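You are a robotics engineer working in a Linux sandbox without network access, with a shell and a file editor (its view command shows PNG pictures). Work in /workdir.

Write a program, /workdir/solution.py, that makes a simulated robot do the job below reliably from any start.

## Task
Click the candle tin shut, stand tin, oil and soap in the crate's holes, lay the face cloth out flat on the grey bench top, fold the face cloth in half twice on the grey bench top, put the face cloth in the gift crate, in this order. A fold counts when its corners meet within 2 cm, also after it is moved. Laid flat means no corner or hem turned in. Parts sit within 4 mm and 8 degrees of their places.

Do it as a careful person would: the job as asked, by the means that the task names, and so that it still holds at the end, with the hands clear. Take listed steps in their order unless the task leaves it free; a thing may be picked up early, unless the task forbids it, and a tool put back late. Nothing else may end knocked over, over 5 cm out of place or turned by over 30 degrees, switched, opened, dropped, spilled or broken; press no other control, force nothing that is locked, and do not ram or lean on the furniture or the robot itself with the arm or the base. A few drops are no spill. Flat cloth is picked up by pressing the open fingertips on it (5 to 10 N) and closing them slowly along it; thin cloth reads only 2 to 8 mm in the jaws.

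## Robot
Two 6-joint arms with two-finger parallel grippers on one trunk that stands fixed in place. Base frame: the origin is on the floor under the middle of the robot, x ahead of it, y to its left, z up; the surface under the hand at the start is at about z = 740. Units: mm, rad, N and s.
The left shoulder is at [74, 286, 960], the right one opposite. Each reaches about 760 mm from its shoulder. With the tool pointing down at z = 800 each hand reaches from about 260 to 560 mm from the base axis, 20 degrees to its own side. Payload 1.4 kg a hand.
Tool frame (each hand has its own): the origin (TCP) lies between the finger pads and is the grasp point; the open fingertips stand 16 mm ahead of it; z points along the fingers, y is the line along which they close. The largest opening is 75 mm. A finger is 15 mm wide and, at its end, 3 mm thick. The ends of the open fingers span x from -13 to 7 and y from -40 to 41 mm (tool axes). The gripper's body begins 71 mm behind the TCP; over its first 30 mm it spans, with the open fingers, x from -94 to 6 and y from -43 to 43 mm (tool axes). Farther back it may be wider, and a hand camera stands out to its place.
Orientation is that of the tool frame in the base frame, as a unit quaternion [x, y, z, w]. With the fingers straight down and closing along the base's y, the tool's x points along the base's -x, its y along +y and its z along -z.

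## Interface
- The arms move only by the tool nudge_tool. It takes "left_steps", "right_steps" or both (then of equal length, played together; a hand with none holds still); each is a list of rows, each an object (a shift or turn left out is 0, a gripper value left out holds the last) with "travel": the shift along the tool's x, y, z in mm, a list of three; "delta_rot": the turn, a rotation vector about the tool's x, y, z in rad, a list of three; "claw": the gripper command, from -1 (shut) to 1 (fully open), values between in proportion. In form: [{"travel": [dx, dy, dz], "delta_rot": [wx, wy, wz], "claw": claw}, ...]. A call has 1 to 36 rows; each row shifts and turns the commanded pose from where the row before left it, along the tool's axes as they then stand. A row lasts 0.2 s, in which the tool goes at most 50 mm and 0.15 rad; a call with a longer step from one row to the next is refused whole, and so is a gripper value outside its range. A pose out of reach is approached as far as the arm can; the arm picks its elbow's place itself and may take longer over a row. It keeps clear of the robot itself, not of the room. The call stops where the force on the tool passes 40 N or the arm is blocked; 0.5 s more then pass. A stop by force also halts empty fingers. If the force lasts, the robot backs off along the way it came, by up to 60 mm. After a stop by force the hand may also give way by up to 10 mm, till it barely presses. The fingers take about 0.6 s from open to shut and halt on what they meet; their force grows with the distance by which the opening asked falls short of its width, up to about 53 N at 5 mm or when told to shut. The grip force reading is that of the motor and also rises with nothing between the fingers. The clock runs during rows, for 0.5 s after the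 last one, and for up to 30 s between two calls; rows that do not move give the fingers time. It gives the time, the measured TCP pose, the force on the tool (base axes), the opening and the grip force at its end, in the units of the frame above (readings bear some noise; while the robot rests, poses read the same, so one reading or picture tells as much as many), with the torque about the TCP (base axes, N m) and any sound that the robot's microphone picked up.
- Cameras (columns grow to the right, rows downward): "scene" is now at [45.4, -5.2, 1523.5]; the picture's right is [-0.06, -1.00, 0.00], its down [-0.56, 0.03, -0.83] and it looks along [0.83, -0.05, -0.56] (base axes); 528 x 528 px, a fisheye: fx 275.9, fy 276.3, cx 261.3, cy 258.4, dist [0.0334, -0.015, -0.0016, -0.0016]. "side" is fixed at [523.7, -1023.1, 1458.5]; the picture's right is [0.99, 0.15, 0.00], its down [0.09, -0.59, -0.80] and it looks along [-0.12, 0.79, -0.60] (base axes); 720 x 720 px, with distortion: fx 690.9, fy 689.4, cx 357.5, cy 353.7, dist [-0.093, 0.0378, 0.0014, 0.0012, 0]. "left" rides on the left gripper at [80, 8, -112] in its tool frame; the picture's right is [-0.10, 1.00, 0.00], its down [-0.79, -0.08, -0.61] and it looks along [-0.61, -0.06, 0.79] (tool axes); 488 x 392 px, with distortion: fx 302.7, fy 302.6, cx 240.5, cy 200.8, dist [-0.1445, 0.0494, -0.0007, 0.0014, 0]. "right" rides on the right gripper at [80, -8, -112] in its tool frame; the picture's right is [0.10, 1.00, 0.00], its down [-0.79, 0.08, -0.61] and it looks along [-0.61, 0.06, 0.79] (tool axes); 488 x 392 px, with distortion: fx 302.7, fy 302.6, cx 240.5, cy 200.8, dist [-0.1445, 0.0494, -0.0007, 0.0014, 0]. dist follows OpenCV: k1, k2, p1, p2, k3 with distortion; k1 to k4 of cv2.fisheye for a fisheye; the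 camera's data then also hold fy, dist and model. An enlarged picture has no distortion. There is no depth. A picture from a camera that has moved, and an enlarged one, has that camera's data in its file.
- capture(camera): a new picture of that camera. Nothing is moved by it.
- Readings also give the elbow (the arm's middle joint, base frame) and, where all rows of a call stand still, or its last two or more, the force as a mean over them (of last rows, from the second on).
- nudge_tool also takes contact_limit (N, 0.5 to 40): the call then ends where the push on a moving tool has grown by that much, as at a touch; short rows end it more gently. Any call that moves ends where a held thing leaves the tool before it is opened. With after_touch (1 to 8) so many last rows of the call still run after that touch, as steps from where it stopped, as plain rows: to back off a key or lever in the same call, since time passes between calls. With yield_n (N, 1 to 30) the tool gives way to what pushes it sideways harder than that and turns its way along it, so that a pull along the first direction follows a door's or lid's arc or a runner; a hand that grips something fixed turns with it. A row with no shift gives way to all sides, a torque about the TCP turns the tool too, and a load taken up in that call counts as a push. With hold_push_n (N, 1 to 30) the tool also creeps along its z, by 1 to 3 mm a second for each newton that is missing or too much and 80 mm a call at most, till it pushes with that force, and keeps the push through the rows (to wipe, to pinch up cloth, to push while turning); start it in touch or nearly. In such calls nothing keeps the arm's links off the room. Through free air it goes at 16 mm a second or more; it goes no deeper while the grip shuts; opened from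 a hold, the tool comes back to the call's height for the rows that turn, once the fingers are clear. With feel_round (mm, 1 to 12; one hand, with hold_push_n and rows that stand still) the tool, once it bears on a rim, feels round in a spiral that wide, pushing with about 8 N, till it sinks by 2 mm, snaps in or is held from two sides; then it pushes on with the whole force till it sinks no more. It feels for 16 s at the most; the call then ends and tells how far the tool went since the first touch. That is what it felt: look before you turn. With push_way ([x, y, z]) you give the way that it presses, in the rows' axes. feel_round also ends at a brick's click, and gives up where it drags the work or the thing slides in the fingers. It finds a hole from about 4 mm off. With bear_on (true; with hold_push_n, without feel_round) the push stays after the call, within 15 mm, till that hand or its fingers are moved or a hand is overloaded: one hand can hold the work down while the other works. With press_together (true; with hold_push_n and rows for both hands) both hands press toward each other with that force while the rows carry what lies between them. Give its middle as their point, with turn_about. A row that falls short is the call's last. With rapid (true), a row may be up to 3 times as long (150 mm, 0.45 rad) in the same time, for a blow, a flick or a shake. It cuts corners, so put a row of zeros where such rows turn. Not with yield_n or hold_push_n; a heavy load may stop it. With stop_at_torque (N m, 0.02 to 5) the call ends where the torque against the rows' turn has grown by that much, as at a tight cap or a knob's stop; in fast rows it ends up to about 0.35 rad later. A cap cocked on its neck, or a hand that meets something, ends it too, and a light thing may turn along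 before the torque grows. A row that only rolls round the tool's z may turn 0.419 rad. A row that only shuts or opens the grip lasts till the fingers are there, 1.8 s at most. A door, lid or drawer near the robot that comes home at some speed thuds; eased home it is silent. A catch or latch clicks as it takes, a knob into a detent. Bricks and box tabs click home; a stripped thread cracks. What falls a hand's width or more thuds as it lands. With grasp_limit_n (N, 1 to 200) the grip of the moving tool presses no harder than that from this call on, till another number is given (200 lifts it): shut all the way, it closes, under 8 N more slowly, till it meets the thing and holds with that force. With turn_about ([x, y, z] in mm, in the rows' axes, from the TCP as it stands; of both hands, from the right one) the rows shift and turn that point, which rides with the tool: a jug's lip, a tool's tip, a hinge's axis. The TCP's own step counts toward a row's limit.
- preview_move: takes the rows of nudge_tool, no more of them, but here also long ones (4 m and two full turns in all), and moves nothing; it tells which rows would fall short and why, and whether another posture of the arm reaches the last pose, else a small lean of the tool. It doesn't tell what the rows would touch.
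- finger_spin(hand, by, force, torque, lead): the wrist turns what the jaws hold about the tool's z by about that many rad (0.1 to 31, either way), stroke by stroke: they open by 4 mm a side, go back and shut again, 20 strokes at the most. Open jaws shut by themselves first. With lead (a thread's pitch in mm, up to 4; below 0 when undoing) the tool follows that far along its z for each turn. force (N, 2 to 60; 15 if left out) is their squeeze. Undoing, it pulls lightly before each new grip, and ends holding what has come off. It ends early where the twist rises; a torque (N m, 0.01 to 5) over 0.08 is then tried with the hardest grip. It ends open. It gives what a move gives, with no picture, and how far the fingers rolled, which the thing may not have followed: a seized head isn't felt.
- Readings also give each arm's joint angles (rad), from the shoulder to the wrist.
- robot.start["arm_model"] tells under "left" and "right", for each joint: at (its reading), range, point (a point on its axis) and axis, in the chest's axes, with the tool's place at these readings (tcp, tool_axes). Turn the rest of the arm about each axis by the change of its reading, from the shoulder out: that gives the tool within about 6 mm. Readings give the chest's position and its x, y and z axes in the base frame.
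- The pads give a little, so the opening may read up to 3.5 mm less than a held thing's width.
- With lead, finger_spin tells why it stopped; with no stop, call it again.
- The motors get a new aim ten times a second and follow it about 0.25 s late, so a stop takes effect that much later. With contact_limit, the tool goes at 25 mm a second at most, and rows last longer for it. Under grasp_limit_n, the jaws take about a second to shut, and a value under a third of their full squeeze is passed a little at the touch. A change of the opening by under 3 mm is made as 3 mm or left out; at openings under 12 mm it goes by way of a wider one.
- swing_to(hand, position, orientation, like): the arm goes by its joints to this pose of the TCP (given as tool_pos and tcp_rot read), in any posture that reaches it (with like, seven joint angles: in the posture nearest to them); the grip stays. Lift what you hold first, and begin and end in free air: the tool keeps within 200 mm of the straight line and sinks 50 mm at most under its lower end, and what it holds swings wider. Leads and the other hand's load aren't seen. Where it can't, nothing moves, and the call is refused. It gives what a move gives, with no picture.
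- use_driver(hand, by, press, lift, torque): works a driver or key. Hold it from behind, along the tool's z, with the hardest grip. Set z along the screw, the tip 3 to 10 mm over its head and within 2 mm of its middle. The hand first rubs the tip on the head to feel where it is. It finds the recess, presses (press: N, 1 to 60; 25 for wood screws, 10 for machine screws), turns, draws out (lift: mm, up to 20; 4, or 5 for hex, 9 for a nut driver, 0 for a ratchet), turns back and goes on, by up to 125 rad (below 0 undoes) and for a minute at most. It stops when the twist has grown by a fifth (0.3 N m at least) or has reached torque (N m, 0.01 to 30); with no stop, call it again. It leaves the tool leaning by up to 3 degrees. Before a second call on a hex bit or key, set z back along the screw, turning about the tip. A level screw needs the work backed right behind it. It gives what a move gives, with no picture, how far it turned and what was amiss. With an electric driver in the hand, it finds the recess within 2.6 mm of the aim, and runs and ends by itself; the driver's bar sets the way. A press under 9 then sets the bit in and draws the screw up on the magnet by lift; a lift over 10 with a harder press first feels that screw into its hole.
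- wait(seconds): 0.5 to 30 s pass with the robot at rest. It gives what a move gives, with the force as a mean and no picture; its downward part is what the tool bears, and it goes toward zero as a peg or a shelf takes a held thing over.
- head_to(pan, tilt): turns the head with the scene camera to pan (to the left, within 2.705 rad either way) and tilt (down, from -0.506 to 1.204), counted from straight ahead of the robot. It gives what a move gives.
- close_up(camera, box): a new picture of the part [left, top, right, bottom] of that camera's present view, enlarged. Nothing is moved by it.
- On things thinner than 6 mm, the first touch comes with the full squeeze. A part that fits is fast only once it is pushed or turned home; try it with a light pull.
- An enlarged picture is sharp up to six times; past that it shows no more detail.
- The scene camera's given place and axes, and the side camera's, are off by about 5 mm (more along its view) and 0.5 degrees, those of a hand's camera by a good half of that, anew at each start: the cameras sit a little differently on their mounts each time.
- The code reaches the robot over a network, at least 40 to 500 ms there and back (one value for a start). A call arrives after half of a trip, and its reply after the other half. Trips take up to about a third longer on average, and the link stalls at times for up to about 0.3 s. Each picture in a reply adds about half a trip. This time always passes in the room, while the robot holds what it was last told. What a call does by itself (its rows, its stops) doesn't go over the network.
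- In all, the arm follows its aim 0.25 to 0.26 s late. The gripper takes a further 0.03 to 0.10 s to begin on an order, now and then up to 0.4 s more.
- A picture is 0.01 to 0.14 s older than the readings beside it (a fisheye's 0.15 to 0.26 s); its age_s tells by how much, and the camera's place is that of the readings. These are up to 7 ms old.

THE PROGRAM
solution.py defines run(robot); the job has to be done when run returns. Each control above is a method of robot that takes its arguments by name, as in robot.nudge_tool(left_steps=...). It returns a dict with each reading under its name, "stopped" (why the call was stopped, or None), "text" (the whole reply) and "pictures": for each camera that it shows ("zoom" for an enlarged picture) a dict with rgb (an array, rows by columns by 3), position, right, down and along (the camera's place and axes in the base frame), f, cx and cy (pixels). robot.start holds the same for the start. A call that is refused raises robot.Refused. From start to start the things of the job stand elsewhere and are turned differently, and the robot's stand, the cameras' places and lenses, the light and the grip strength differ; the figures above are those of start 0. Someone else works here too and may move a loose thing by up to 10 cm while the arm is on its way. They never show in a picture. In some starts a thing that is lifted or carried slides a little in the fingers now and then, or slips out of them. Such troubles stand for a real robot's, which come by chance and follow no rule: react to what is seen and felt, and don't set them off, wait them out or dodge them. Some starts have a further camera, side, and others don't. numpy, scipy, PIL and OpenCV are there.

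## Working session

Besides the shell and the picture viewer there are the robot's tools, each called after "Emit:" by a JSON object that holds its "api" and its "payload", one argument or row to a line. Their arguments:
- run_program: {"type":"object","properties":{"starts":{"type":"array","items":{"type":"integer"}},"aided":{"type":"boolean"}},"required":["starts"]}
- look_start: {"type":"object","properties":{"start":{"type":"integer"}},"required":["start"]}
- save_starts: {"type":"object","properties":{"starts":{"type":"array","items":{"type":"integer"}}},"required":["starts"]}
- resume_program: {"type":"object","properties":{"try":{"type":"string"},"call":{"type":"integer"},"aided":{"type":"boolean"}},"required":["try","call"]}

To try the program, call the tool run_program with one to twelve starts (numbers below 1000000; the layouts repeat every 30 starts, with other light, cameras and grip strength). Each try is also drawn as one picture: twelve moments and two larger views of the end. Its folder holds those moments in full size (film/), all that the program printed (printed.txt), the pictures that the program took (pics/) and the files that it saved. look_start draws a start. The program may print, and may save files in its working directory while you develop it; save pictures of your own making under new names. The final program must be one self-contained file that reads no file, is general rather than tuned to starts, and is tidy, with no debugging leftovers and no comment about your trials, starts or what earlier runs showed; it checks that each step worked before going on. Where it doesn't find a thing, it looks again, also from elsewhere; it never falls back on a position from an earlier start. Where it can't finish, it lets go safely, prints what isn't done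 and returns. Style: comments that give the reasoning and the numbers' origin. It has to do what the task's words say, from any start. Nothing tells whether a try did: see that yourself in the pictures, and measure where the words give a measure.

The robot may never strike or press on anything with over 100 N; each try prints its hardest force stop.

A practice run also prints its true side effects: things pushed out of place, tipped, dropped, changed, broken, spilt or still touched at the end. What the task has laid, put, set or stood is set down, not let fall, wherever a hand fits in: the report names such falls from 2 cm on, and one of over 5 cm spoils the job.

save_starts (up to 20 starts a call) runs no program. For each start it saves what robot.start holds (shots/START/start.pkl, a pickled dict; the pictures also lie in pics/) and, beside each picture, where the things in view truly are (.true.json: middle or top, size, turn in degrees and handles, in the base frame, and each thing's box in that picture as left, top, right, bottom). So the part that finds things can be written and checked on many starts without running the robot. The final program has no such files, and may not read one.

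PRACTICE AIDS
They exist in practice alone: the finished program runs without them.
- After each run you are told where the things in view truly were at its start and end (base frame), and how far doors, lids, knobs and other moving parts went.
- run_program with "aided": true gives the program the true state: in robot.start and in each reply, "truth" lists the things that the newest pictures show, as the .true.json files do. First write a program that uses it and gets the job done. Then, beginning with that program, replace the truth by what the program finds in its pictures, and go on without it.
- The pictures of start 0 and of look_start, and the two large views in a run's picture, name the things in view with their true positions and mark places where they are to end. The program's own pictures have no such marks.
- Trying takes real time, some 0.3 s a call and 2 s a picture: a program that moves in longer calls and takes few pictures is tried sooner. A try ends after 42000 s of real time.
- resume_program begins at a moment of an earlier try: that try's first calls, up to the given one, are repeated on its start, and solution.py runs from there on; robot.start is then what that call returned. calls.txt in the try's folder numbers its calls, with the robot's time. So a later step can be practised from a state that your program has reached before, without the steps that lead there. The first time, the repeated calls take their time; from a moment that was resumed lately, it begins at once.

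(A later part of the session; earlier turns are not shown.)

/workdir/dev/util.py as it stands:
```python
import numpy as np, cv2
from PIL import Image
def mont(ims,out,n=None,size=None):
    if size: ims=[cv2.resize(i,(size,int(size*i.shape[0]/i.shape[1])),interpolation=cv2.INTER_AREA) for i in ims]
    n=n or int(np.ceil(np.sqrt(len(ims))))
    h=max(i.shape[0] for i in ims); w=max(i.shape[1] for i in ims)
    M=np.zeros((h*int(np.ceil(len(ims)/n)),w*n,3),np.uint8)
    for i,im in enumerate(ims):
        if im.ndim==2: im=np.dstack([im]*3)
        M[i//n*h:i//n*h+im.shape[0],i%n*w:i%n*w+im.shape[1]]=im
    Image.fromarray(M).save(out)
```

```bash
cd /workdir && cat src/65_cloth_work.py src/80_job.py dev/c10.py
```

```text
# ---------------------------------------------------- laying the cloth flat
SQUARE = [(-15, -150), (285, -150), (285, 150), (-15, 150)]        # the flat cloth, from its held hem
INSET = 13.0            # a pinch this far from a hem has its outer finger on the bench beside it
UNROLL = (12, 3, 4)     # the drift with which such a pinch is let go


def pair_costs(rig, frames, free):
    """What it costs the two hands to hold a hem that runs through each frame."""
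    return sum(np.min([holding(arm, frames, (0, 132 * arm.side), R, free, 0.0, 0.08)[1] for R, _ in closing_along(0)], 0)
               for arm in rig.arms)


def flat_sites(rig):
    """Places for the flat cloth, and their costs: those of folding it there, away from the robot."""
    sites = free_sites(rig, SQUARE, [(350, -150), (350, 150)], 3000)
    frames = np.array([sites @ pose([135, 0, 0], turn(2, k * QUARTER)) for k in range(4)])
    frames = frames[np.argmax(frames[..., 0, 0], 0), np.arange(len(sites))]
    costs = pair_costs(rig, frames @ pose([-125, 0, 0]), 0.0) + pair_costs(rig, frames @ pose([115, 0, 0]), 1.0)
    costs += 3 * abs(yaw_of(frames) + 0.1) + norm(frames[:, :2, 3] - (400, 180)) / 60
    best = np.argsort(costs)[:min(np.isfinite(costs).sum(), 700)]
    if not len(best):
        raise Trouble("there is no room on the bench for the cloth within both hands' reach")
    return sites[best], costs[best]


def corner_spot(corner, hem, reach):
    """Where to pinch a corner, next to its edge `hem`, with fingertips that stand within `reach`."""
    inward = np.array([-hem[1], hem[0]]) * (1 if hem is corner.first else -1)
    if corner.angle < 1.1:          # a narrow tip is simply taken between the fingers
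        return corner.xy + (reach + 8) * hem + 12 * inward
    return corner.xy + reach * (hem / np.tan(min(corner.angle, 2.0) / 2) + inward)


def hem_pairs(outline):
    """Pairs of corners with what may be a hem between them, each with its merit. One of them may
    be turned under: that still opens the cloth far enough to show a better hem."""
    pairs = []
    for a, b in permutations(outline.corners, 2):
        length, edge = norm(b.xy - a.xy), outline.edge(a.index, b.index)
        bow = abs(cross2(edge - a.xy, unit(b.xy - a.xy))).max()
        if CLOTH - 90 < length < CLOTH + 15 and bow < 38:
            merit = np.clip(sorted((a.merit, b.merit)), -1, 2.5) @ (0.6, 0.4)
            if outline.area > 0.8 * CLOTH ** 2:
                merit -= abs(a.angle - QUARTER) + abs(b.angle - QUARTER)
            pairs.append((merit - bow / 25 - max(CLOTH - 15 - length, 0) / 50, a, b))
    return pairs


def plan_hem_lay(rig, outline, a, b, sites, costs, across=0.2):
    """Both hands take a hem by its corners, let the cloth hang and draw it out over the bench."""
    opening = 38.0 if outline.area > 0.8 * CLOTH ** 2 else 33.0
    spots = [corner_spot(a, a.first, opening / 2 + 5), corner_spot(b, b.second, opening / 2 + 5)]
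    start = standing(np.mean(spots, 0), bearing(spots[1] - spots[0]) + QUARTER)
    half = norm(spots[1] - spots[0]) / 2
    # The ridge that a pinch raises takes some cloth; wrinkles in the hem give some back.
    wide = half - 8 + np.clip((CLOTH - norm(b.xy - a.xy)) / 2, 0, 6)
    grips = closing_along(0) + closing_along(QUARTER, across)       # it buckles badly on the bias
    pinches = [Pinch((0, side * half), (0, side * wide), grips, opening) for side in (1, -1)]
    # The hands travel farther than they sink, so that the cloth is drawn taut behind them.
    lay = [(325, 330), (320, 285), (265, 240), (185, 160), (110, 82), (55, 30), (22, 10), (0, 2)]
    return plan_carry(rig, start, pinches, [(5, 40), (60, 180), (90, 320)],
                      sites, costs + 0.5 * (sites[:, 0, 0] > 0), lay, 0.6)


def plan_turn_over(rig, a, b, sites, costs):
    """Takes a hem of the open cloth and lays it out upside down. The hem's flap then lies on top,
    where it unrolls by itself, and the next hem to be taken is the other one."""
    start = edge_frame(a.xy, b.xy) @ pose([INSET, 0, 0])
    half = norm(b.xy - a.xy) / 2 - 16
    pinches = [Pinch((0, side * half), (0, side * (half + 2)), closing_along(0), 36.0) for side in (1, -1)]
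    lay = [(-315, 320), (-310, 275), (-255, 230), (-178, 155), (-105, 82), (-52, 36), (-20, 20), (0, 14)]
    sites = sites @ pose([29, 0, 0], turn(2, np.pi))
    swerve = abs(wrap(yaw_of(sites) - yaw_of(start)))
    return plan_carry(rig, start, pinches, [(5, 40), (50, 180), (60, 315)], sites, costs + 0.5 * swerve, lay, 0.3)


def plan_corner_lay(rig, corner, home, askew, clearance=22):
    """One hand lets the cloth hang from a corner. Drawn out sideways from there it lies doubled
    along its diagonal, as a triangle with two hems free."""
    inward = unit(corner.first + corner.second)
    start = standing(corner.xy + 29 * inward, bearing(inward))
    grips = closing_along(QUARTER, askew) + closing_along(QUARTER / 2, 0.5) + closing_along(-QUARTER / 2, 0.5)
    plans = []
    for side in (1, -1):        # the side of the track on which the triangle's apex comes to lie
        sites = free_sites(rig, [(-20, 0), (255, 125 * side), (385, -135 * side)], [(440, -70), (440, 70)], 3000, clearance)
        costs = norm(apply(sites, [(200, 0, 0)])[:, 0, :2] - home) / 100 + 1 - side * sites[:, :2, 1] @ unit(home)
        best, yaw = np.argsort(costs)[:200], -side * QUARTER
        lay = [(420, 410, yaw), (420, 350, yaw), (330, 220, yaw), (220, 110, 0.9 * yaw), (100, 35, 0.7 * yaw), (0, 8, 0.5 * yaw)]
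        plans.append(plan_carry(rig, start, [Pinch((0, 0), (0, 0), grips, 36.0)],
                                [(5, 40), (60, 200), (100, 400)], sites[best], costs[best], lay))
    return cheapest(plans)


def smooth_corners(rig, outline):
    """Strokes the ends of the shortest hem apart, where pinches have left it wrinkled."""
    k = np.argmin(outline.sides)
    points = np.roll(outline.rim[outline.quad], -k, 0)
    for corner, other, beyond in (points[[0, 1, 3]], points[[1, 0, 2]]):
        out = unit(corner - other)
        stroke(rig, corner - 14 * out + 12 * unit(beyond - corner), out * ((CLOTH - outline.sides[k]) / 2 + 4), LAYER)


def lay_flat(rig, rng):
    """Lays the cloth out again and again until it is seen to lie flat: by a hem if one shows, else
    by a corner. A little chance in the choice keeps it from repeating a move that leads nowhere."""
    sites, costs = flat_sites(rig)
    home, last, stuck, area = apply(sites[0], (135, 0, 0))[:2], np.zeros(2), 0, 0.0
    smoothed = missed = False
    for _ in range(16):
        outline = look_at_cloth(rig)
        if outline.lies_flat():
            return outline
        budget()  #D
        smoothed = not smoothed and outline.lies_flat(40)
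        stuck = stuck + 1 if abs(outline.area - area) < 0.08 * CLOTH ** 2 else 0
        area, carry = outline.area, None
        try:
            if smoothed:
                smooth_corners(rig, outline)
                continue
            opened, drift = area > 0.8 * CLOTH ** 2, (0, 14, 0)
            pairs = [(merit + rng.normal(0, 0.1 + 0.2 * min(stuck, 2)) - 2 * (norm((a.xy + b.xy) / 2 - last) < 90), a, b)
                     for merit, a, b in hem_pairs(outline)]
            for merit, a, b in sorted(pairs, key=lambda pair: -pair[0])[:4]:
                if carry is None and opened and merit > -1.3:
                    carry = plan_turn_over(rig, a, b, sites, costs)
                    drift = UNROLL if carry else drift
                    log("turn over", a.xy, b.xy, merit, bool(carry))  #D
                if carry is None and merit > -1.3 and (stuck < 2 or opened):
                    carry = plan_hem_lay(rig, outline, a, b, sites, costs)
                    log("hem", a.xy, b.xy, merit, bool(carry))  #D
            # Hung from any point, the cloth's lowest point is a real corner: so the far end comes next.
            for corner in sorted(outline.corners, key=lambda c: rng.normal(0, 0.2) - c.merit + 2 * (norm(c.xy - last) < 60))[:5]:
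                if carry is None:
                    carry, stuck = plan_corner_lay(rig, corner, home, 1.0 * missed), 0
                    log("corner", corner.xy, corner.merit, bool(carry))  #D
            if carry is None:
                break
            log_carry(carry)  #D
            carry.run(drift)
            last, missed = carry.site[:2, 3], False
        except Trouble as trouble:
            log("trouble", trouble)  #D
            missed = not missed
    raise Trouble("the cloth would not lie flat")


# -------------------------------------------------------- folding the cloth

def middle_of(edge):
    return edge[np.argmin(abs(norm(edge - edge[0]) - norm(edge - edge[-1])))]


def tilted_along(line):
    """Grips whose jaws close along a line, at several tilts; the carry keeps the one it begins with."""
    return [(tool(line + way, tilt), 0.4 * abs(tilt)) for way in (QUARTER, -QUARTER) for tilt in (0, 0.25, 0.5, 0.7)]


def edge_frame(left, right):
    return standing((left + right) / 2, bearing(left - right) - QUARTER)


def near_first(outline):
    """The four corners, anticlockwise from the left end of the edge that is nearest to the robot."""
    return np.roll(outline.rim[outline.quad], -np.argmin([middle_of(edge)[0] for edge in outline.edges]), 0)


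def plan_first_fold(rig, corners, drag, aside):
    """Draws the cloth so far towards the robot, then lifts its near hem over to the far one, in an
    arc so low that it drags no more. Held 60 mm high, the hem reaches 22 mm less far."""
    a, b, c, d = corners
    half = norm(a - b) / 2 - 16
    pinches = [Pinch((0, y * half), (0, y * (half + 1)), tilted_along(0), 36.0) for y in (1, -1)]
    lift = [(0, 30), (min(22 - drag, 0), 60)] if drag else [(22, 30)]
    lift += [(62 - drag, 75), (110 - drag, 90)]
    return plan_carry(rig, edge_frame(a, b) @ pose([INSET, 0, 0]), pinches, lift,
                      (edge_frame(d, c) @ pose([-60 - drag, aside, 0]))[None], np.zeros(1), [(-62, 74), (-22, 43), (0, 18)])


def fold_once(rig, outline, aside=0.0, drift=UNROLL):
    """Both hands carry the near hem over to the far one. The pinch drags the cloth by a varying
    amount, so each hand looks at its far corner before it lets go."""
    a, b, c, d = corners = near_first(outline)
    ahead, left = edge_frame(d, c)[:2, :2].T
    # The second fold needs the strip's middle within about 450 mm, and all of it on the bench.
    room = min((apply(inv(rig.bench), at_height([a + d, b + c], 0) / 2)[:, 0].min() + BENCH[0] - 30)
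               / (ahead @ rig.bench[:2, 0]), (c + d)[0] / 2 - 75 - 450)
    drags = [drag for drag in np.arange(min(room, 130), 25, -25)] + [0]
    carry, drag = next(((carry, drag) for drag in drags for carry in [plan_first_fold(rig, corners, drag, aside)] if carry),
                       (None, 0))
    if carry is None:
        raise Trouble("the hands cannot fold the cloth where it lies")
    log("drag", drag)  #D

    def aim():
        misses = []
        for arm, corner in zip(rig.arms, (d, c)):
            view = rig.hand_view(arm)
            corner = lying_corner(view, corner - (11 + drag) * ahead, ahead, arm.side * left)
            save_view(rig, view, "f1_hand", corner=corner)  #D
            # The unrolled corner comes to lie 40 mm ahead of the fingertips and 15 mm outside them.
            misses.append(np.array([ahead, left]) @ (corner - fingertips(arm.T)[:2]) - (40, 15 * arm.side - aside))
        misses = np.array(misses)
        log("aim", misses.ravel())  #D
        sideways = misses[:, 1].mean()
        misses[:, 1] = sideways + np.clip(misses[:, 1] - sideways, -2, 2)       # the hem does not stretch
        rig.move({arm: shifted(arm.T, at_height(miss @ (ahead, left), 0)) for arm, miss in zip(rig.arms, misses)}, 5)

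    watch(rig, carry, "f1", edge_frame(d, c) @ pose([-drag, 0, 0]), (a, b, c, d))  #D
    carry.run(drift, aim=aim)


def plan_second_fold(rig, outline, side, inside=70.0, slide=30.0):
    """Plans to carry the strip's left end (side +1) or right end (-1) over to the other. Gives the
    plan, and the open corners at the end that is taken and at the other."""
    a, b, c, d = near_first(outline)
    taken, other = (d, c) if side > 0 else (c, d)
    hem = standing(taken, bearing(other - taken))
    start = hem @ pose([0, -side * inside, 0])
    site = start @ pose([norm(other - taken) - 25, 0, 0])
    for back in (0.6, 0.4, 0.2, 0.02):       # leaning back at the end, as far as the arm reaches
        plan = plan_scoop(rig, start, [site], *turning_over(norm(other - taken) - 25, back), 44.0, 1.05, slide)
        if plan:
            plan.back, plan.cost = back, plan.cost - back
            return plan, taken, other
    return None, taken, other


def turning_over(span, back):
    """The rows that lift a scooped edge, from 20 mm within it, and that lay it down upside down."""
    return ([(20, 26, 0, 1.05), (0.16 * span, 55, 0, 0.75), (0.32 * span, 88, 0, 0.2), (0.52 * span, 105, 0, -0.5 * back)],
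            [(-0.28 * span, 86, 0, -back), (-0.1 * span, 52, 0, -back), (0, 28, 0, -back)])


def fold_again(rig, scoop, taken, other, side, slack=6.0):
    """The finger shoves the strip before it gets under, so it is drawn taut again, and where its
    other end then lies tells how much of it is within the jaws."""
    arm, start = scoop.arm, scoop.start
    ahead, outward = start[:2, 0], side * start[:2, 1]
    watch(rig, scoop, "f2", standing(other, yaw_of(start)))  #D
    try:
        scoop.pinch()
        trace(rig, "shut")  #D
        lift, lay = turning_over(norm(other - taken) - 25, scoop.back)
        rig.move({arm: scoop.riding(stations(start, [(8, 24, 0, 1.05)]))}, 8, rest=1)
        trace(rig, "taut")  #D
        view = rig.close_view(at_height(other - 60 * ahead, TABLE), 150)
        corner = lying_corner(view, other - 10 * ahead, ahead, outward, 2 * LAYER)
        save_view(rig, view, "f2_head", corner=corner)  #D
        within = norm(other - taken) - (corner - fingertips(arm.T)[:2]) @ ahead
        log("within", within, "corner moved", np.array([ahead, outward]) @ (corner - other))  #D
        site = shifted(start, at_height(corner - taken - (within + slack) * ahead, 0))
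        scoop.lead(lift, site, lay).follow(0, None)
        trace(rig, "laid")  #D
    finally:
        scoop.let_go()


def plan_stow(rig, outline, side, sites, inside=60.0, lean=1.05, hangs=(0.35, 0.7), push=0.0):
    """Takes the stack by its open end, which lies opposite to the side that was carried over. The
    hand leans as far at the end, and comes as low, as the crate's walls let it."""
    a, b, c, d = near_first(outline)
    corner, folded = (c, b) if side > 0 else (d, a)
    start = standing(corner + inside * unit(folded - corner), bearing(folded - corner) - side * QUARTER)
    sites = [site @ pose([-48, -side * (75 - inside), 0]) for site in sites]
    for (last, level), hang in product(((0.7, 24), (0.5, 24), (0.7, 34), (0.5, 34), (0.3, 30), (0.5, 44)), hangs):
        lift = [(50, 55, 0, lean), (65, 125, 0, (lean + hang) / 2), (80, 215, 0, hang)]
        ahead = 45 * np.sin(hang) - 15          # how much farther ahead the leaning hand lets it hang
        lay = [(122 - ahead, 215, 0, hang), (122 - ahead, 175, 0, hang), (118 - ahead, 138, 0, hang),
               (85 - ahead / 2, 110, 0, (2 * hang + last) / 3), (45, 78, 0, last), (10 - push, level + 24, 0, last)]
        lay += [(-push, level + 6, 0, last)] * bool(push) + [(0, level, 0, last)]
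        plan = plan_scoop(rig, start, sites, lift, lay, 50.0, lean, 38.0)
        if plan:
            plan.back = (last, level, hang)  #D
            return plan


def stow(rig, scoop):
    try:
        scoop.pinch()
        trace(rig, "shut")  #D
        scoop.follow(0, scoop.top)
        trace(rig, "hung")  #D
        scoop.follow(scoop.top, None)
        trace(rig, "laid")  #D
    finally:
        scoop.let_go()


# ------------------------------------------------------------------ the job

def loose_things(rig):
    return [OIL, SOAP] + ([TIN] if rig.lid_on else [OPEN_TIN, LID])


def clear_cloth(rig, rng):
    """Carries the cloth away from the crate and the small things, lifting it straight up from them."""
    outline = look_at_cloth(rig)
    try:
        home = apply(flat_sites(rig)[0][0], (135, 0, 0))[:2]
    except Trouble:
        home = apply(rig.bench, (0, 250, 0))[:2]
    corners = sorted(outline.corners, key=lambda c: rng.normal(0, 0.3) - c.merit)[:5]
    for clearance, corner in product((80, 45, 22), corners):
        carry = plan_corner_lay(rig, corner, home, 0.0, clearance)
        if carry:
            log_carry(carry)  #D
            return carry.run((0, 14, 0))
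    raise Trouble("the cloth cannot be moved out of the way")


def cover_tin(rig):
    """Puts the lid on the tin; or first brings the one that is the harder to reach nearer."""
    places = {LID: rig.places[LID], OPEN_TIN: shifted(rig.places[OPEN_TIN], UP * LID_SEAT)}
    plan = plan_transfer(rig, LID, [places[OPEN_TIN]], most_tilt=0.45)
    if plan and plan.cost < 0.75:
        return carry_to(rig, LID, plan, put_lid_on)
    aloft = {thing: shifted(T, UP * 80) for thing, T in places.items()}
    plans = {LID: plan_transfer(rig, LID, [aloft[LID]]),
             OPEN_TIN: plan_transfer(rig, LID, [places[OPEN_TIN]], start=aloft[OPEN_TIN])}
    easy, hard = sorted(places, key=lambda thing: plans[thing].cost if plans[thing] else np.inf)
    move_thing(rig, hard, at_height([350, np.clip(places[easy][1, 3], -300, 300)], 0))


def stand_in_hole(rig, thing):
    """Puts a thing in its hole; or first nearer to the hand that reaches the hole; or slides the
    crate so that its holes come within reach. Tilted by more than 31 degrees, a hand's camera is
    too low to see a hole well."""
    seat = seat_of(rig, thing)
    side = min((1, -1), key=lambda side: norm(seat[:3, 3] - arm_base(side)))
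    handy = arm_base(side) + 330 * unit(seat[:3, 3] - arm_base(side))
    start = standing(handy, bearing(handy - arm_base(side)), TABLE + 100)
    holes = [HOLES[other.name] for other in (TIN, OIL, SOAP) if not is_seated(rig, other)]
    for tilt in (0.55, 0.65, 1.0):
        plan, fresh = [plan_transfer(rig, thing, [seat], start=T, most_tilt=tilt) for T in (None, start)]
        if plan and (not fresh or plan.cost < fresh.cost + 0.6):
            return carry_to(rig, thing, plan, insert)
        if fresh:
            return move_thing(rig, thing, handy)
        goals = nearby_crates(rig)
        costs = beyond_reach(goals, holes, 560) / 25
        if beyond_reach(rig.places[CRATE], holes, 560) > 20 and plan_drag(rig, goals, costs):
            return slide_crate(rig, goals, costs)
    raise NoWay(f"no hand can stand the {thing.name} in its hole")


def fill_crate(rig, rng):
    """Shuts the tin and stands the three things in their holes. Each round looks afresh and does
    the next thing that is needed, so whatever went wrong or was moved is simply done again."""
    last = None
    for _ in range(24):
        try:
            missing = look_round(rig, loose_things(rig))
            todo = [thing for thing in (TIN, OIL, SOAP) if not is_seated(rig, thing)]
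            if not todo:
                return
            if missing or isinstance(last, NoWay):
                last = None
                clear_cloth(rig, rng)
            elif not rig.lid_on:
                cover_tin(rig)
            elif not rig.tin_shut:
                press_lid(rig)
            else:
                stand_in_hole(rig, todo[0])
        except Trouble as trouble:
            log("trouble", trouble)  #D
            last = trouble
        budget()  #D
    raise last or Trouble("the things are not all in their holes")
def cycle(rig,o,rng,n):
    side=DEBUG['side']=1; DEBUG['hand']=('f2 down','f2 laid','st down','st laid'); DEBUG['head']=('f2 laid',)
    fold_once(rig,o,aside=-5.); o=look_at_cloth(rig,2); trace(rig,'after'); cp(rig,'half%d'%n,idx=DEBUG['idx'])
    P=dict(inside=float(rng.choice([65,75])),slide=float(rng.choice([26,36]))); log('VAR2',P)
    plan,taken,other=plan_second_fold(rig,o,side,**P)
    if plan is None: return log('no second fold')
    fold_again(rig,plan,taken,other,side); o=look_at_cloth(rig,4); trace(rig,'after'); cp(rig,'quarter%d'%n,idx=DEBUG['idx'])
    C=true_corners(rig)[:,:2]
    if norm(C[:,None]-C).max()>45 and 'dry' not in DEBUG: return
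    P=dict(inside=float(rng.choice([50,65])),lean=float(rng.choice([1.05,1.17])),push=float(rng.choice([0,18])),hangs=[(.35,.7),(.7,)][rng.integers(2)]); log('VAR3',P)
    plan=plan_stow(rig,o,side,[rig.places[CRATE]@pose(BAY,turn(2,k*QUARTER)) for k in range(4)],**P) if wall()>DEBUG['bay'] else None; inbay=bool(plan)
    if plan is None:
        sites=free_sites(rig,[(-95,-95),(95,-95),(95,95),(-95,95)],[(-130,0),(110,0)],3000); sites=sites[np.argsort(norm(sites[:,:2,3]-(440,0))/100+abs(yaw_of(sites)-1.))[:40:5]]
        plan=plan_stow(rig,o,side,sites,**P)
    if plan is None: return log('no stow')
    watch(rig,plan,'st',plan.start); stow(rig,plan); o=look_at_cloth(rig,4,TABLE+5*inbay); trace(rig,'after'); log('inbay',inbay)
    return inbay
def run(robot):
    DEBUG['wall']=2800; DEBUG['bay']=1900
    if STATE: rig=restore(robot); rig.note(rig.robot.wait(seconds=.5)); rng=np.random.default_rng(0)
    else: rig=Rig(robot); survey(rig); place_items(rig); cp(rig,'cal'); rng=np.random.default_rng(variant('c10'))
    for n in range(4):
        o=lay_flat(rig,rng); cp(rig,'flat%d'%n)
        try:
            if cycle(rig,o,rng,n): break
        except Exception: log(traceback.format_exc()); DEBUG.pop('frame',0)
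        if 'dry' in DEBUG: break
```

```bash
cd /workdir && cat dev/debug.py dev/common.py dev/dm.py; ls runs | tail -40; ls runs/026_start4 runs/026_start4/dbg
```

```text
# ---- development only
import os, pickle, time, traceback
np.set_printoptions(precision=1, suppress=True, linewidth=190)
DEBUG = {'n': 0, 'rig': None, 'show': True, 'dir': '.', 'ims': None}
def now():
    return DEBUG['rig'].time if DEBUG['rig'] is not None else 0.0
def log(*a):
    line = '%6.1f ' % now() + ' '.join('%.2f' % x if isinstance(x, (float, np.floating)) else str(x) for x in a)
    if DEBUG['rig'] is None: print(line)
    else: open('log.txt', 'a').write(line + '\n')
def save_image(im, name):
    DEBUG['n'] += 1
    if DEBUG['ims'] is not None: DEBUG['ims'].append(im); return
    os.makedirs(DEBUG['dir'] + '/dbg', exist_ok=True)
    cv2.imwrite('%s/dbg/%03d_%s.jpg' % (DEBUG['dir'], DEBUG['n'], name.replace(' ', '_')), im[..., ::-1], [cv2.IMWRITE_JPEG_QUALITY, 90])
def show(view, points, name, note=''):
    if not DEBUG['show']: return
    im = view.rgb.astype(np.uint8).copy()
    for p in np.clip(view.pixels(points), -1e4, 1e4).reshape(-1, 2): cv2.circle(im, (int(p[0] * 8), int(p[1] * 8)), 5, (0, 255, 255), -1, cv2.LINE_AA, 3)
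    cv2.putText(im, '%s %s t=%.0f' % (name, '%.2f' % note if isinstance(note, (float, np.floating)) else note, now()), (4, 14), 0, 0.45, (255, 255, 0), 1, cv2.LINE_AA)
    save_image(im, name)
def fmt(T):
    return '%s %s' % (T[:3, 3], np.degrees(tool_angles(T[:3, :3])) if T[2, 2] < 0.2 else np.degrees([yaw_of(T), lean_of(T)]))
def true_thing(T, name):
    for t in T or []:
        if t['name'].endswith(name) and 'centre' in t: return t
STATE = None
class Counted:
    def __init__(s, r): s._r = r; s.start = r.start; s.Refused = r.Refused; s.n = STATE['n'] if STATE else 0
    def __getattr__(s, k):
        f = getattr(s._r, k)
        def g(**kw):
            s.n += 1; return f(**kw)
        return g
def all_things(): return {t.name: t for t in (CRATE, LID, OPEN_TIN, TIN, OIL, SOAP)}
def checkpoint(rig, tag, **extra):
    """Call right after a call that gives readings."""
    if not hasattr(rig.robot, 'n'): return
    hp = dict(rig.head_picture); hp['rgb'] = np.zeros((1, 1, 3), np.uint8)
    S = dict(n=rig.robot.n, arms=[dict(a.__dict__, held=a.held.name if a.held else None, lens=dict(a.lens, rgb=np.zeros((1, 1, 3), np.uint8))) for a in rig.arms], head_error=rig.head_error, bench=rig.bench,
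             places={k.name: v for k, v in rig.places.items()}, cloth=rig.cloth, head_picture=hp, extra=extra, time=rig.time,
             more={k: v for k, v in rig.__dict__.items() if k in ('crate_home','tin_shut','lid_on','heard')})
    pickle.dump(S, open('state_%s.pkl' % tag, 'wb')); log('CHECKPOINT', tag, 'call', rig.robot.n)
def restore(robot):
    rig = Rig.__new__(Rig); S = STATE; rig.robot = robot; rig.arms = []
    for d in S['arms']:
        a = Arm.__new__(Arm); a.__dict__.update(d); a.lens = d.get('lens'); a.held = all_things().get(d['held']); rig.arms.append(a)
    for a in rig.arms:
        if a.lens: a.lens['rgb'] = np.zeros((392, 488, 3), np.uint8)
    rig.head_error, rig.bench, rig.cloth, rig.head_picture, rig.time = S['head_error'], S['bench'], S['cloth'], S['head_picture'], S['time']
    rig.head_picture['rgb'] = np.zeros((528, 528, 3), np.uint8); rig.__dict__.update(S.get('more', {}))
    rig.places = {all_things()[k]: v for k, v in S['places'].items()}; rig.truth = None; rig.start = robot.start; DEBUG['rig'] = rig
    rig.__dict__.update(S['extra'].get('attrs', {}))
    return rig
SIDE_CAM = {}
def side_shot(rig, point, half, name='side'):
    if 'pic' not in SIDE_CAM: SIDE_CAM['pic'] = rig.picture('side')
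    v = View(SIDE_CAM['pic'], camera_pose(SIDE_CAM['pic']))
    pic = rig.picture('side', v.box(np.asarray(point, float), half)); show(View(pic, camera_pose(pic)), np.zeros((0, 3)), 's_' + name)
def gauge(rig):
    if 'tc' not in DEBUG: DEBUG['tc'] = STATE['extra'].get('tc') if STATE else true_thing(rig.start.get('truth'), 'crate')
    tc = true_thing(rig.truth, 'crate') or DEBUG['tc']
    return rig.places[CRATE] @ inv(standing(tc['centre'], np.radians(tc['yaw']))) if tc else np.eye(4)
def true_corners(rig):
    t = true_thing(rig.truth, 'cloth')
    return apply(gauge(rig), t['own_corners']) if t else np.zeros((0, 3))
def ints(a): return np.round(a).astype(int).tolist()
def save_view(rig, v, name, **kw):
    save_image(v.rgb.astype(np.uint8), name)
    pickle.dump(dict(rgb=v.rgb.astype(np.uint8), focal=v.focal, centre=v.centre, radial=v.radial, tangential=v.tangential, T=v.T, bench=rig.bench, crate=rig.places[CRATE], C=true_corners(rig), arms=[a.T for a in rig.arms], openings=[a.opening for a in rig.arms], **kw), open('dbg/%03d_%s.pkl' % (DEBUG['n'], name), 'wb'))
def watch(rig, carry, name, F, corners=None):
    log_carry(carry); C = true_corners(rig)
    if not len(C): return
    if corners is not None: DEBUG['idx'] = [int(np.argmin(norm(C[:, :2] - q))) for q in corners]
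    ia, ib, ic, id_ = DEBUG['idx']; order = DEBUG['idx'] if name == 'f1' else [ic, ib, ia, id_] if DEBUG['side'] > 0 else [id_, ia, ib, ic]
    DEBUG['frame'] = (F, order, name, sorted(carry.holds, key=lambda a: -a.side), carry); trace(rig, 'before')
def trace(rig, tag):
    if 'frame' not in DEBUG or not len(true_corners(rig)): return
    F, order, name, arms, carry = DEBUG['frame']
    if name == 'st' and tag in ('hung', 'laid', 'after'): F = carry.site
    C = apply(inv(F), true_corners(rig)[order]); P = C[:, :2]
    log('  T', name, tag, [a.opening for a in arms], ints(C), [ints(apply(inv(F), fingertips(a.T))) for a in arms] if tag != 'after' else
        'RES L %s R %s' % (ints(C[0] - C[3]), ints(C[1] - C[2])) if name == 'f1' else 'RES %s SPREAD %.0f' % (ints(P[1:] - P[0]), norm(P[:, None] - P).max()))
    if name + ' ' + tag in DEBUG.get('hand', ()): save_view(rig, rig.hand_view(arms[0]), name + '_hand_' + tag, F=F, order=order)
    if name + ' ' + tag in DEBUG.get('head', ()): save_view(rig, rig.close_view(fingertips(arms[0].T), 150), name + '_head_' + tag, F=F, order=order)
    if tag == 'after': del DEBUG['frame']
def draw_outline(o, size=390, C=(), note=''):
    half = max(norm(o.rim - o.centre).max() + 15, 130); cell = 2 * half / size
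    im, grid = plan_view(o.view, o.view.rgb, o.centre, half, cell, TABLE + 3); im = np.ascontiguousarray(im[::-1, ::-1]).astype(np.uint8)
    P = lambda p: tuple(int(v) for v in (o.centre + half - np.asarray(p)[:2])[::-1] / cell)
    for p in o.rim[::2]: cv2.circle(im, P(p), 0, (0, 255, 255))
    for c in o.corners:
        if c.merit < -1.5: continue
        cv2.line(im, P(c.xy), P(c.xy + 20 * c.first), (0, 255, 0)); cv2.line(im, P(c.xy), P(c.xy + 20 * c.second), (0, 255, 0))
        q = np.clip(P(c.xy - 6 * (c.first + c.second)), (0, 10), size - 30); cv2.putText(im, '%.1f' % c.merit, tuple(map(int, q)), 0, .5, (255, 255, 255), 1, cv2.LINE_AA)
    for p in C: cv2.circle(im, P(p), 3, (0, 0, 255), -1)
    cv2.putText(im, note, (4, size - 6), 0, .55, (255, 255, 0), 1, cv2.LINE_AA)
    return im
def show_cloth(rig, o):
    C = true_corners(rig); t = true_thing(rig.truth, 'cloth') or {}
    log('CLOTH area %.2f' % (o.area / CLOTH ** 2), 'sides', o.sides.round(), 'true', t.get('lies_open'), norm(C - np.roll(C, -1, 0))[:4].round(), t.get('top_z'))
    save_image(draw_outline(o, 390, C, 't=%.0f a=%.2f' % (now(), o.area / CLOTH ** 2)), 'cloth')
    v = o.view; pickle.dump(dict(rgb=v.rgb.astype(np.uint8), f=v.focal[0], cx=v.centre[0] + .5, cy=v.centre[1] + .5, T=v.T, bench=rig.bench, crate=rig.places[CRATE], C=C, truth=t), open('dbg/%03d_cloth.pkl' % DEBUG['n'], 'wb'))
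def variant(tag):
    """A number of its own for each of several tries that run at once."""
    os.makedirs('/workdir/dev/locks', exist_ok=True)
    for k in range(1000):
        try: os.mkdir('/workdir/dev/locks/%s_%d' % (tag, k)); return k
        except FileExistsError: pass
WALL0 = time.time()
def wall(): return time.time() - WALL0
class Timeout(BaseException): pass
def budget():
    if wall() > DEBUG.get('wall', 1e9): raise Timeout()
def log_carry(c):
    if isinstance(c, Scoop): return log('scoop', c.arm.name, np.degrees(tool_angles(c.R))[:2].round().tolist(), fmt(c.start), '->', fmt(c.site), c.cost, 'back', getattr(c, 'back', None), 'slack', c.slack())
    log('carry', [(a.name, np.degrees(tool_angles(h.R))[:2].round().tolist()) for a, h in c.holds.items()], fmt(c.start), '->', fmt(c.site), c.cost, 'rows', len(c.frames))
def place_items(rig):
    G=gauge(rig)
    for n,th in (('candle tin',OPEN_TIN),('bottle',OIL),('cube',SOAP),('lid',LID)):
        t=true_thing(rig.start['truth'],n)
        if t: rig.places[th]=G@standing(t['centre'],np.radians(t['yaw']))
def cp(rig,tag,**kw): rig.park(); rig.note(rig.robot.wait(seconds=.5)); gauge(rig); checkpoint(rig,tag,tc=DEBUG['tc'],**kw)
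# montage of debug pictures: dm.py run_dir [pattern] [first:last] [cols] [size]
import sys,glob; sys.path.insert(0,'/workdir/dev')
from util import *
a=sys.argv[1:]; pat=a[1] if len(a)>1 else ''
F=[f for d in a[0].split(',') for f in sorted(glob.glob(f'/workdir/runs/{d}/dbg/*.jpg')) if any(p in f.split('/')[-1] for p in pat.split(','))]
if len(a)>2: F=eval('F[%s]'%a[2]) if ':' in a[2] else [F[int(i)] for i in a[2].split(',')]
n=int(a[3]) if len(a)>3 else 4; size=int(a[4]) if len(a)>4 else 1560//n
print([f.split('/')[-1][:-4] for f in F])
mont([cv2.imread(f)[...,::-1] for f in F],'/workdir/dev/m1.png',n,size)
026_start17
026_start20
026_start21
026_start22
026_start26
026_start37
026_start4
026_start40
026_start6
026_start7
027_start0
027_start12
027_start13
027_start18
027_start19
027_start2
027_start24
027_start27
027_start28
027_start3
027_start8
027_start9
028_start0
028_start13
028_start28
028_start3
029_start0
029_start13
029_start24
029_start3
030_start0
030_start13
030_start24
030_start3
031_start0
031_start30
032_start0
032_start13
032_start29
032_start3
runs/026_start4:
calls.txt
dbg
film
film.png
log.txt
pics
printed.txt
solution.py
state_cal.pkl
state_flat0.pkl
state_flat1.pkl
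state_half0.pkl
state_half1.pkl
state_quarter0.pkl
state_quarter1.pkl

runs/026_start4/dbg:
001_bench.jpg
002_crate.jpg
003_crate.jpg
004_crate.jpg
005_crate.jpg
006_crate.jpg
007_crate.jpg
008_crate.jpg
009_crate.jpg
010_crate.jpg
011_crate.jpg
012_crate.jpg
013_crate.jpg
014_bench.jpg
015_cloth.jpg
015_cloth.pkl
016_cloth.jpg
016_cloth.pkl
017_cloth.jpg
017_cloth.pkl
018_cloth.jpg
018_cloth.pkl
019_f1_hand.jpg
019_f1_hand.pkl
020_f1_hand.jpg
020_f1_hand.pkl
021_cloth.jpg
021_cloth.pkl
022_f2_hand_down.jpg
022_f2_hand_down.pkl
023_f2_head.jpg
023_f2_head.pkl
024_f2_hand_laid.jpg
024_f2_hand_laid.pkl
025_f2_head_laid.jpg
025_f2_head_laid.pkl
026_cloth.jpg
026_cloth.pkl
027_st_hand_down.jpg
027_st_hand_down.pkl
028_st_hand_laid.jpg
028_st_hand_laid.pkl
029_cloth.jpg
029_cloth.pkl
030_cloth.jpg
030_cloth.pkl
031_cloth.jpg
031_cloth.pkl
032_cloth.jpg
032_cloth.pkl
033_f1_hand.jpg
033_f1_hand.pkl
034_f1_hand.jpg
034_f1_hand.pkl
035_cloth.jpg
035_cloth.pkl
036_f2_hand_down.jpg
036_f2_hand_down.pkl
037_f2_head.jpg
037_f2_head.pkl
038_f2_hand_laid.jpg
038_f2_hand_laid.pkl
039_f2_head_laid.jpg
039_f2_head_laid.pkl
040_cloth.jpg
040_cloth.pkl
041_st_hand_down.jpg
041_st_hand_down.pkl
042_st_hand_laid.jpg
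042_st_hand_laid.pkl
043_cloth.jpg
043_cloth.pkl
```

```bash
cd /workdir && cat src/20_camera.py
```

```text
# ----------------------------------------------------------------- cameras
# Hue range (degrees) and least strength of each colour, in log-chroma about the bench's grey:
# that takes out the cameras' casts and the shading.
COLOURS = {"pink": (-25, 12, 0.2), "copper": (14, 44, 0.3), "wood": (30, 56, 0.25),
           "dark copper": (14, 31, 0.4), "green": (58, 125, 0.16), "blue": (-165, -110, 0.3)}


def camera_pose(picture):
    return pose(picture["position"], np.array([picture["right"], picture["down"], picture["along"]], float).T)


def depth_in(mask):
    """Each pixel's distance from the outside of a mask."""
    return cv2.distanceTransform(mask.astype(np.uint8), cv2.DIST_L2, 5)


def grown(mask, pixels):
    return depth_in(~mask) <= pixels


def blobs(mask):
    """The connected parts of a mask as (area, centre, label), largest first, and the labels' image."""
    n, labels, stats, centres = cv2.connectedComponentsWithStats(mask.astype(np.uint8))
    return sorted([(stats[i, 4], centres[i], i) for i in range(1, n)], key=lambda b: -b[0]), labels


def painted(outlines, shape):
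    mask = np.zeros(shape, np.uint8)
    for corners in outlines:
        hull = cv2.convexHull(np.clip(corners, -2e4, 2e4).astype(np.float32))
        cv2.fillConvexPoly(mask, np.round(hull * 8).astype(np.int32), 1, shift=3)
    return mask > 0


class View:
    """A picture with the true pose T of its camera, whose axes are right, down and along.
    `screens` are convex bodies, each given by its corners, that hide what lies behind them."""

    def __init__(self, picture, T, bench=None, screens=()):
        self.rgb = np.asarray(picture["rgb"], np.float32)
        self.shape, self.size = self.rgb.shape[:2], np.array(self.rgb.shape[1::-1])
        self.focal = np.array([picture["f"], picture.get("fy", picture["f"])], float)
        self.centre = np.array([picture["cx"], picture["cy"]]) - 0.5       # from a pixel's corner to its middle
        self.fisheye = picture.get("model") == "fisheye"
        k = np.asarray(picture.get("dist", np.zeros(5)), float)
        self.radial = np.r_[k[[3, 2, 1, 0]] if self.fisheye else k[[4, 1, 0]], 1]
        self.tangential = np.zeros(2) if self.fisheye else k[[3, 2]]
        self.T, self.bench, self.screens = T, bench, list(screens)

    @property
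    def eye(self):
        return self.T[:3, 3]

    def distort(self, xy):
        r2 = np.minimum((xy ** 2).sum(-1, keepdims=True), 2.5)      # the polynomial holds only so far out
        return xy * (np.polyval(self.radial, r2) + 2 * (xy @ self.tangential)[..., None]) + self.tangential * r2

    def pixels(self, points):
        local = (np.asarray(points, float) - self.eye) @ self.T[:3, :3]
        if self.fisheye:
            xy = unit(local[..., :2]) * np.arctan2(norm(local[..., :2]), local[..., 2])[..., None]
        else:
            xy = local[..., :2] / np.maximum(local[..., 2:], 1.0)
        return self.distort(xy) * self.focal + self.centre

    def rays(self, pixels):
        seen = (np.asarray(pixels, float) - self.centre) / self.focal
        xy = seen.copy()
        for _ in range(8):
            xy += seen - self.distort(xy)
        local = at_height(unit(xy) * np.sin(norm(xy))[..., None], np.cos(norm(xy))) if self.fisheye \
            else unit(at_height(xy, 1.0))
        return local @ self.T[:3, :3].T

    def on_level(self, pixels, z):
        rays = self.rays(pixels)
        return self.eye + rays * (z - self.eye[2]) / np.minimum(rays[..., 2:], -1e-2)

    def scale(self, point):
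        """Pixels per mm at a point."""
        return min(norm(self.pixels(point + self.T[:3, 0]) - self.pixels(point)), self.focal[0] / 50)

    def box(self, point, half):
        """The part of the picture, of the picture's own shape, with `half` mm to both sides of a point."""
        reach = min(half * self.scale(point) / self.size[0], 0.49) * self.size
        centre = np.clip(self.pixels(point), reach + 1, self.size - reach - 1)
        return np.r_[centre - reach, centre + reach]

    def within(self, pixels, margin=3):
        return ((pixels >= margin) & (pixels <= self.size - 1 - margin)).all(-1)

    def sample(self, image, pixels):
        grid = pixels.reshape(-1, pixels.shape[-2], 2).astype(np.float32)
        values = cv2.remap(np.asarray(image, np.float32), grid[..., 0], grid[..., 1], cv2.INTER_LINEAR,
                           borderMode=cv2.BORDER_REPLICATE)
        return values.reshape(pixels.shape[:-1] + image.shape[2:])

    def silhouette(self, bodies):
        return painted([self.pixels(corners) for corners in bodies], self.shape)

    def over_bench(self, margin):
        """The mask of the pixels that look at the bench top, widened by `margin` mm."""
        if self.bench is None:
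            return np.ones(self.shape, bool)
        n = self.size // 4
        grid = np.stack(np.meshgrid(np.arange(n[0]), np.arange(n[1])), -1) * 4 + 1.5
        beyond = (abs(apply(inv(self.bench), self.on_level(grid, TABLE))[..., :2]) - BENCH).max(-1)
        return cv2.resize(beyond.astype(np.float32), tuple(self.size)) < margin

    @cached_property
    def screened(self):
        return grown(self.silhouette(self.screens), 4)

    @cached_property
    def veiled(self):
        """The pixels in which a screen or the cloth may hide a thing."""
        return self.screened | (depth_in(self.mask("pink")) > 3)

    @cached_property
    def tones(self):
        """Hue, strength of colour and lightness, each against the bench's grey."""
        smooth = cv2.GaussianBlur(self.rgb, (0, 0), 0.8)
        r, g, b = np.moveaxis(np.log(smooth + 8), -1, 0)
        chroma, light = np.dstack([r - (g + b) / 2, 0.866 * (g - b)]), smooth.mean(2)
        dull = (norm(chroma) < 0.25) & (light > 50) & (light < 175)
        top = dull & self.over_bench(-10) & ~self.screened
        dull = top if top.sum() > 1500 else dull
        if dull.any():
            chroma, light = chroma - np.median(chroma[dull], 0), light / np.median(light[dull])
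        return np.degrees(bearing(chroma)), norm(chroma), light

    def mask(self, colour):
        hue, strength, light = self.tones
        if colour == "grey":
            found = (strength < 0.15) & (light > 0.6) & (light < 1.4)
        elif colour == "cream":
            found = (strength < 0.45) & (light > 1.5) & (hue > 20) & (hue < 130)
        elif colour == "black":
            found = light < 0.4
        else:
            low, high, least = COLOURS[colour]
            found = (hue > low) & (hue < high) & (strength > least)
        return found & ~self.screened

    def hidden(self, points, solids):
        """Which points lie outside the picture, are veiled, or lie behind one of the solids."""
        pixels = self.pixels(points)
        steps = np.r_[2:100:3, 100:260:10][:, None, None]       # a crate's wall is 6 mm thick
        sight = points + np.minimum(steps, norm(self.eye - points)[:, None]) * unit(self.eye - points)
        return (~self.within(pixels) | (self.sample(self.veiled, pixels) > 0)
                | (distance(sight, solids).min(0) < -0.3))


# ------------------------------------------------- finding things in a view

def slide(view, evidence, bodies, reach):
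    """Slides the silhouette of `bodies` by up to `reach` pixels to where the evidence (+1 for the
    thing's colour, -1 for bare bench) fills it and ends round it. Gives the shift and the score."""
    outlines = [np.clip(view.pixels(corners), -400, 900) for corners in bodies]
    low, high = np.vstack(outlines).min(0), np.vstack(outlines).max(0)
    rim, reach = max(2, int(0.1 * (high - low).min())), int(reach) + 1
    low, high = low.astype(int) - rim - 1, high.astype(int) + rim + 2
    inside = painted([o - low for o in outlines], tuple((high - low)[::-1]))
    window, shown = [cv2.warpAffine(image.astype(np.float32), np.c_[np.eye(2), reach - low], tuple(high - low + 2 * reach))
                     for image in (evidence, ~view.veiled)]
    area = max((inside * shown[reach:-reach, reach:-reach]).sum(), 0.3 * inside.sum(), 1)
    template = np.float32((1.5 * inside - 0.5 * grown(inside, rim)) / area)
    _, score, _, at = cv2.minMaxLoc(cv2.matchTemplate(window, template, cv2.TM_CCORR))
    return np.array(at, float) - reach, score


def slide_onto(view, evidence, thing, T, reach):
    """The pose, level with T and within about `reach` mm of it, that suits the evidence best."""
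    score = 0.0
    for share in (1.0, 0.25):       # twice, since the silhouette changes with the place
        middle = apply(T, thing.middle)
        shift, score = slide(view, evidence, thing.bodies(T), min(share * reach * view.scale(middle), 150))
        T = shifted(T, view.on_level(view.pixels(middle) + shift, middle[2]) - middle)
    return T, score


def edges_of(view, thing, T):
    """Points on a thing's edges in its own frame, their directions, and which are on its outline.
    The outline runs so that the thing lies to its right in the picture."""
    spacing = max(1.2, 5 / view.scale(T[:3, 3]), thing.radius / 25)
    hulls = []
    for hull in thing.hulls:
        pixels = view.pixels(apply(T, hull)) if not view.fisheye else apply(inv(view.T) @ T, hull)
        if view.fisheye:
            pixels = 300 * pixels[:, :2] / pixels[:, 2:]
        hulls.append(hull[cv2.convexHull(pixels.astype(np.float32), returnPoints=False)[:, 0]])
    outlines = [cv2.convexHull(view.pixels(apply(T, hull)).astype(np.float32)) for hull in hulls]
    pieces = []
    for k, corners in enumerate(hulls + list(thing.lines)):
        points, ways = along_loop(corners, spacing)
        keep = np.ones(len(points), bool)
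        if k < len(hulls):
            for other in outlines[:k] + outlines[k + 1:]:
                keep &= [cv2.pointPolygonTest(other, tuple(map(float, p)), False) < 0
                         for p in view.pixels(apply(T, points))]
        pieces.append((points[keep], ways[keep], np.full(keep.sum(), k < len(hulls))))
    return [np.concatenate(column) for column in zip(*pieces)]


def visible_edges(view, thing, T, solids):
    """The edge points that show, in the thing's frame and in the picture, with their normals
    there, and which are on the outline."""
    points, ways, outer = edges_of(view, thing, T)
    keep = ~view.hidden(apply(T, points), list(solids) + (thing.solids(T) if thing is CRATE else []))
    pixels = view.pixels(apply(T, points[keep]))
    normals = unit(view.pixels(apply(T, points[keep] + 0.1 * ways[keep])) - pixels)[:, ::-1] * (1, -1)
    return points[keep], pixels, normals, outer[keep]


def snap_edges(view, thing, T, solids, reach):
    """The pose, level with T and within about `reach` mm of it, with the most of its edges on the
    picture's. A fit alone would take one edge of a thin wall for the other."""
    points, pixels, normals, _ = visible_edges(view, thing, T, solids)
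    if len(points) < 10:
        return T
    middle, light = apply(T, points.mean(0)), cv2.GaussianBlur(np.log(view.rgb.mean(2) + 8), (0, 0), 1.2)
    steps = np.linspace(-reach, reach, 41) * view.scale(middle)
    shifts = np.stack(np.meshgrid(steps, steps), -1).reshape(-1, 1, 2)
    slopes = abs((view.sample(np.dstack(np.gradient(light)[::-1]), pixels + shifts) * normals).sum(-1))
    best = shifts[np.argmax((slopes / (slopes + 0.03)).mean(1)), 0]
    return shifted(T, view.on_level(view.pixels(middle) + best, middle[2]) - middle)


def edge_offsets(view, evidence, pixels, normals, outer, window):
    """How far along each normal the nearest strong edge lies, and how clear it is: where the
    evidence drops, or, without it, where the picture changes. On an outline the change of colour
    counts for more than that of lightness, which shadows and the bench's edge have too."""
    image = view.rgb if evidence is None else 60 * evidence
    steps = np.arange(-3 * window - 2, 3 * window + 2.1, 0.5)
    sideways = normals[:, ::-1] * (1, -1)
    profiles = np.mean([view.sample(image, (pixels + s * sideways)[:, None] + steps[:, None] * normals[:, None])
                        for s in (-1.5, -0.5, 0.5, 1.5)], 0)
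    slope = gaussian_filter1d(profiles, 1.5, axis=1, order=1)
    if evidence is None:
        strength = norm(slope - 0.75 * outer[:, None, None] * slope.mean(-1, keepdims=True)) / np.sqrt(3)
    else:
        strength = np.maximum(-slope, 0)
    weights = strength ** 3 * np.exp(-0.5 * (steps / window) ** 2) + 1e-9
    total = weights.sum(1)
    return weights @ steps / total, total / (total + 30)        # half weight at about 2 levels a step


# A pose, the share of the visible edge points that agree with it, and its covariance.
Fit = namedtuple("Fit", "T share covariance")


def fit_edges(view, thing, T, spread, solids=(), evidence=None, window=4.0):
    """Refines a pose until the thing's edges lie on those of the picture. `spread` tells how far
    it may shift along (mm) and turn about (rad) its own axes. The wide first rounds follow the
    outline in `evidence`. Glass mirrors the bench at its foot and along its sides, so there only
    the upper part's colour counts, and the outline may seem 0.3 mm wider or narrower."""
    spread = np.maximum(np.r_[spread, 0.3 if thing.glass else 0], 1e-5)
    centre = pose(thing.middle)

    def moved(x):
        return T @ centre @ pose(x[..., :3], rotmat(x[..., 3:6])) @ inv(centre)

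    x = np.zeros(7)
    windows = [w for w in (20, 13, 8, 5, 4, 3, 2.5, 2, 1.5, 1.5, 1.2, 1, 1, 1) if w <= window]
    for w in windows:
        now, rough = moved(x), evidence is not None and w > 2.5
        points, _, _, outer = edges = visible_edges(view, thing, now, solids)
        keep = outer & (points[:, 2] > 40 * thing.glass - 1) | (not rough)
        points, pixels, normals, outer = [column[keep] for column in edges]
        if len(points) < 10:
            return Fit(now, 0.0, np.diag(spread[:6] ** 2))
        offsets, clear = edge_offsets(view, evidence if rough else None, pixels, normals, outer, w)
        nudged = view.pixels(apply(moved(x + np.diag(spread) * 1e-3), points))
        J = ((nudged - pixels) * normals).sum(-1).T * 1e3
        J[:, 6] = spread[6] * view.scale(now[:3, 3]) * outer
        offsets -= J[:, 6] * x[6] / spread[6]
        step = np.zeros(7)
        for _ in range(5):
            # Neighbouring points err alike, so each counts as if it were off by the window's width.
            weights = clear / (1 + ((offsets - J @ step) / (0.5 * w)) ** 2) / w ** 2 / (1 + 5 * thing.glass)
            doubt = inv((J.T * weights) @ J + np.eye(7))
            step = doubt @ ((J.T * weights) @ offsets - x / spread)
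        x += step * spread
        share = np.mean(clear * (abs(offsets - J @ step) < 0.7))
    show(view, apply(moved(x), points), thing.name, share)  #D
    return Fit(moved(x), share, (doubt * spread * spread[:, None])[:6, :6])


def plan_view(view, image, centre, half, cell, z=TABLE):
    """An image as seen from straight above: rows run along x, columns along y."""
    steps = np.arange(-half, half + cell / 2, cell)
    grid = at_height(np.stack(np.meshgrid(steps, steps, indexing="ij"), -1) + centre[:2], z)
    pixels = view.pixels(grid)
    values = view.sample(image, pixels)
    return (values.T * view.within(pixels, 0).T).T, grid


def best_rectangle(scores, grid, half):
    """The pose of the rectangle with these half sizes that holds the most of a plan view's scores."""
    cell, middle = norm(grid[0, 1] - grid[0, 0]), (len(grid) - 1) / 2
    size = tuple(int(2 * h / cell) // 2 * 2 + 1 for h in half[::-1])
    tries = []
    for yaw in np.radians(np.arange(-90, 90, 2.0)):
        R = turn(2, yaw)[:2, :2]
        back = np.c_[R.T, middle - R.T @ (middle, middle)]
        turned = cv2.warpAffine(scores.astype(np.float32), back, scores.shape,
                                flags=cv2.WARP_INVERSE_MAP | cv2.INTER_LINEAR)
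        _, score, _, at = cv2.minMaxLoc(cv2.blur(turned, size, borderType=cv2.BORDER_CONSTANT))
        tries.append((score, yaw, grid.mean((0, 1))[:2] + R @ (np.array(at[::-1]) - middle) * cell))
    score, yaw, xy = max(tries, key=lambda t: t[0])
    return standing(xy, yaw), score
```

```bash
cd /workdir && python3 dev/dm.py "026_start*" st_hand_down 0:9 3 488
```

```text
['027_st_hand_down', '027_st_hand_down', '043_st_hand_down', '026_st_hand_down', '041_st_hand_down', '028_st_hand_down', '027_st_hand_down', '041_st_hand_down', '030_st_hand_down']
```

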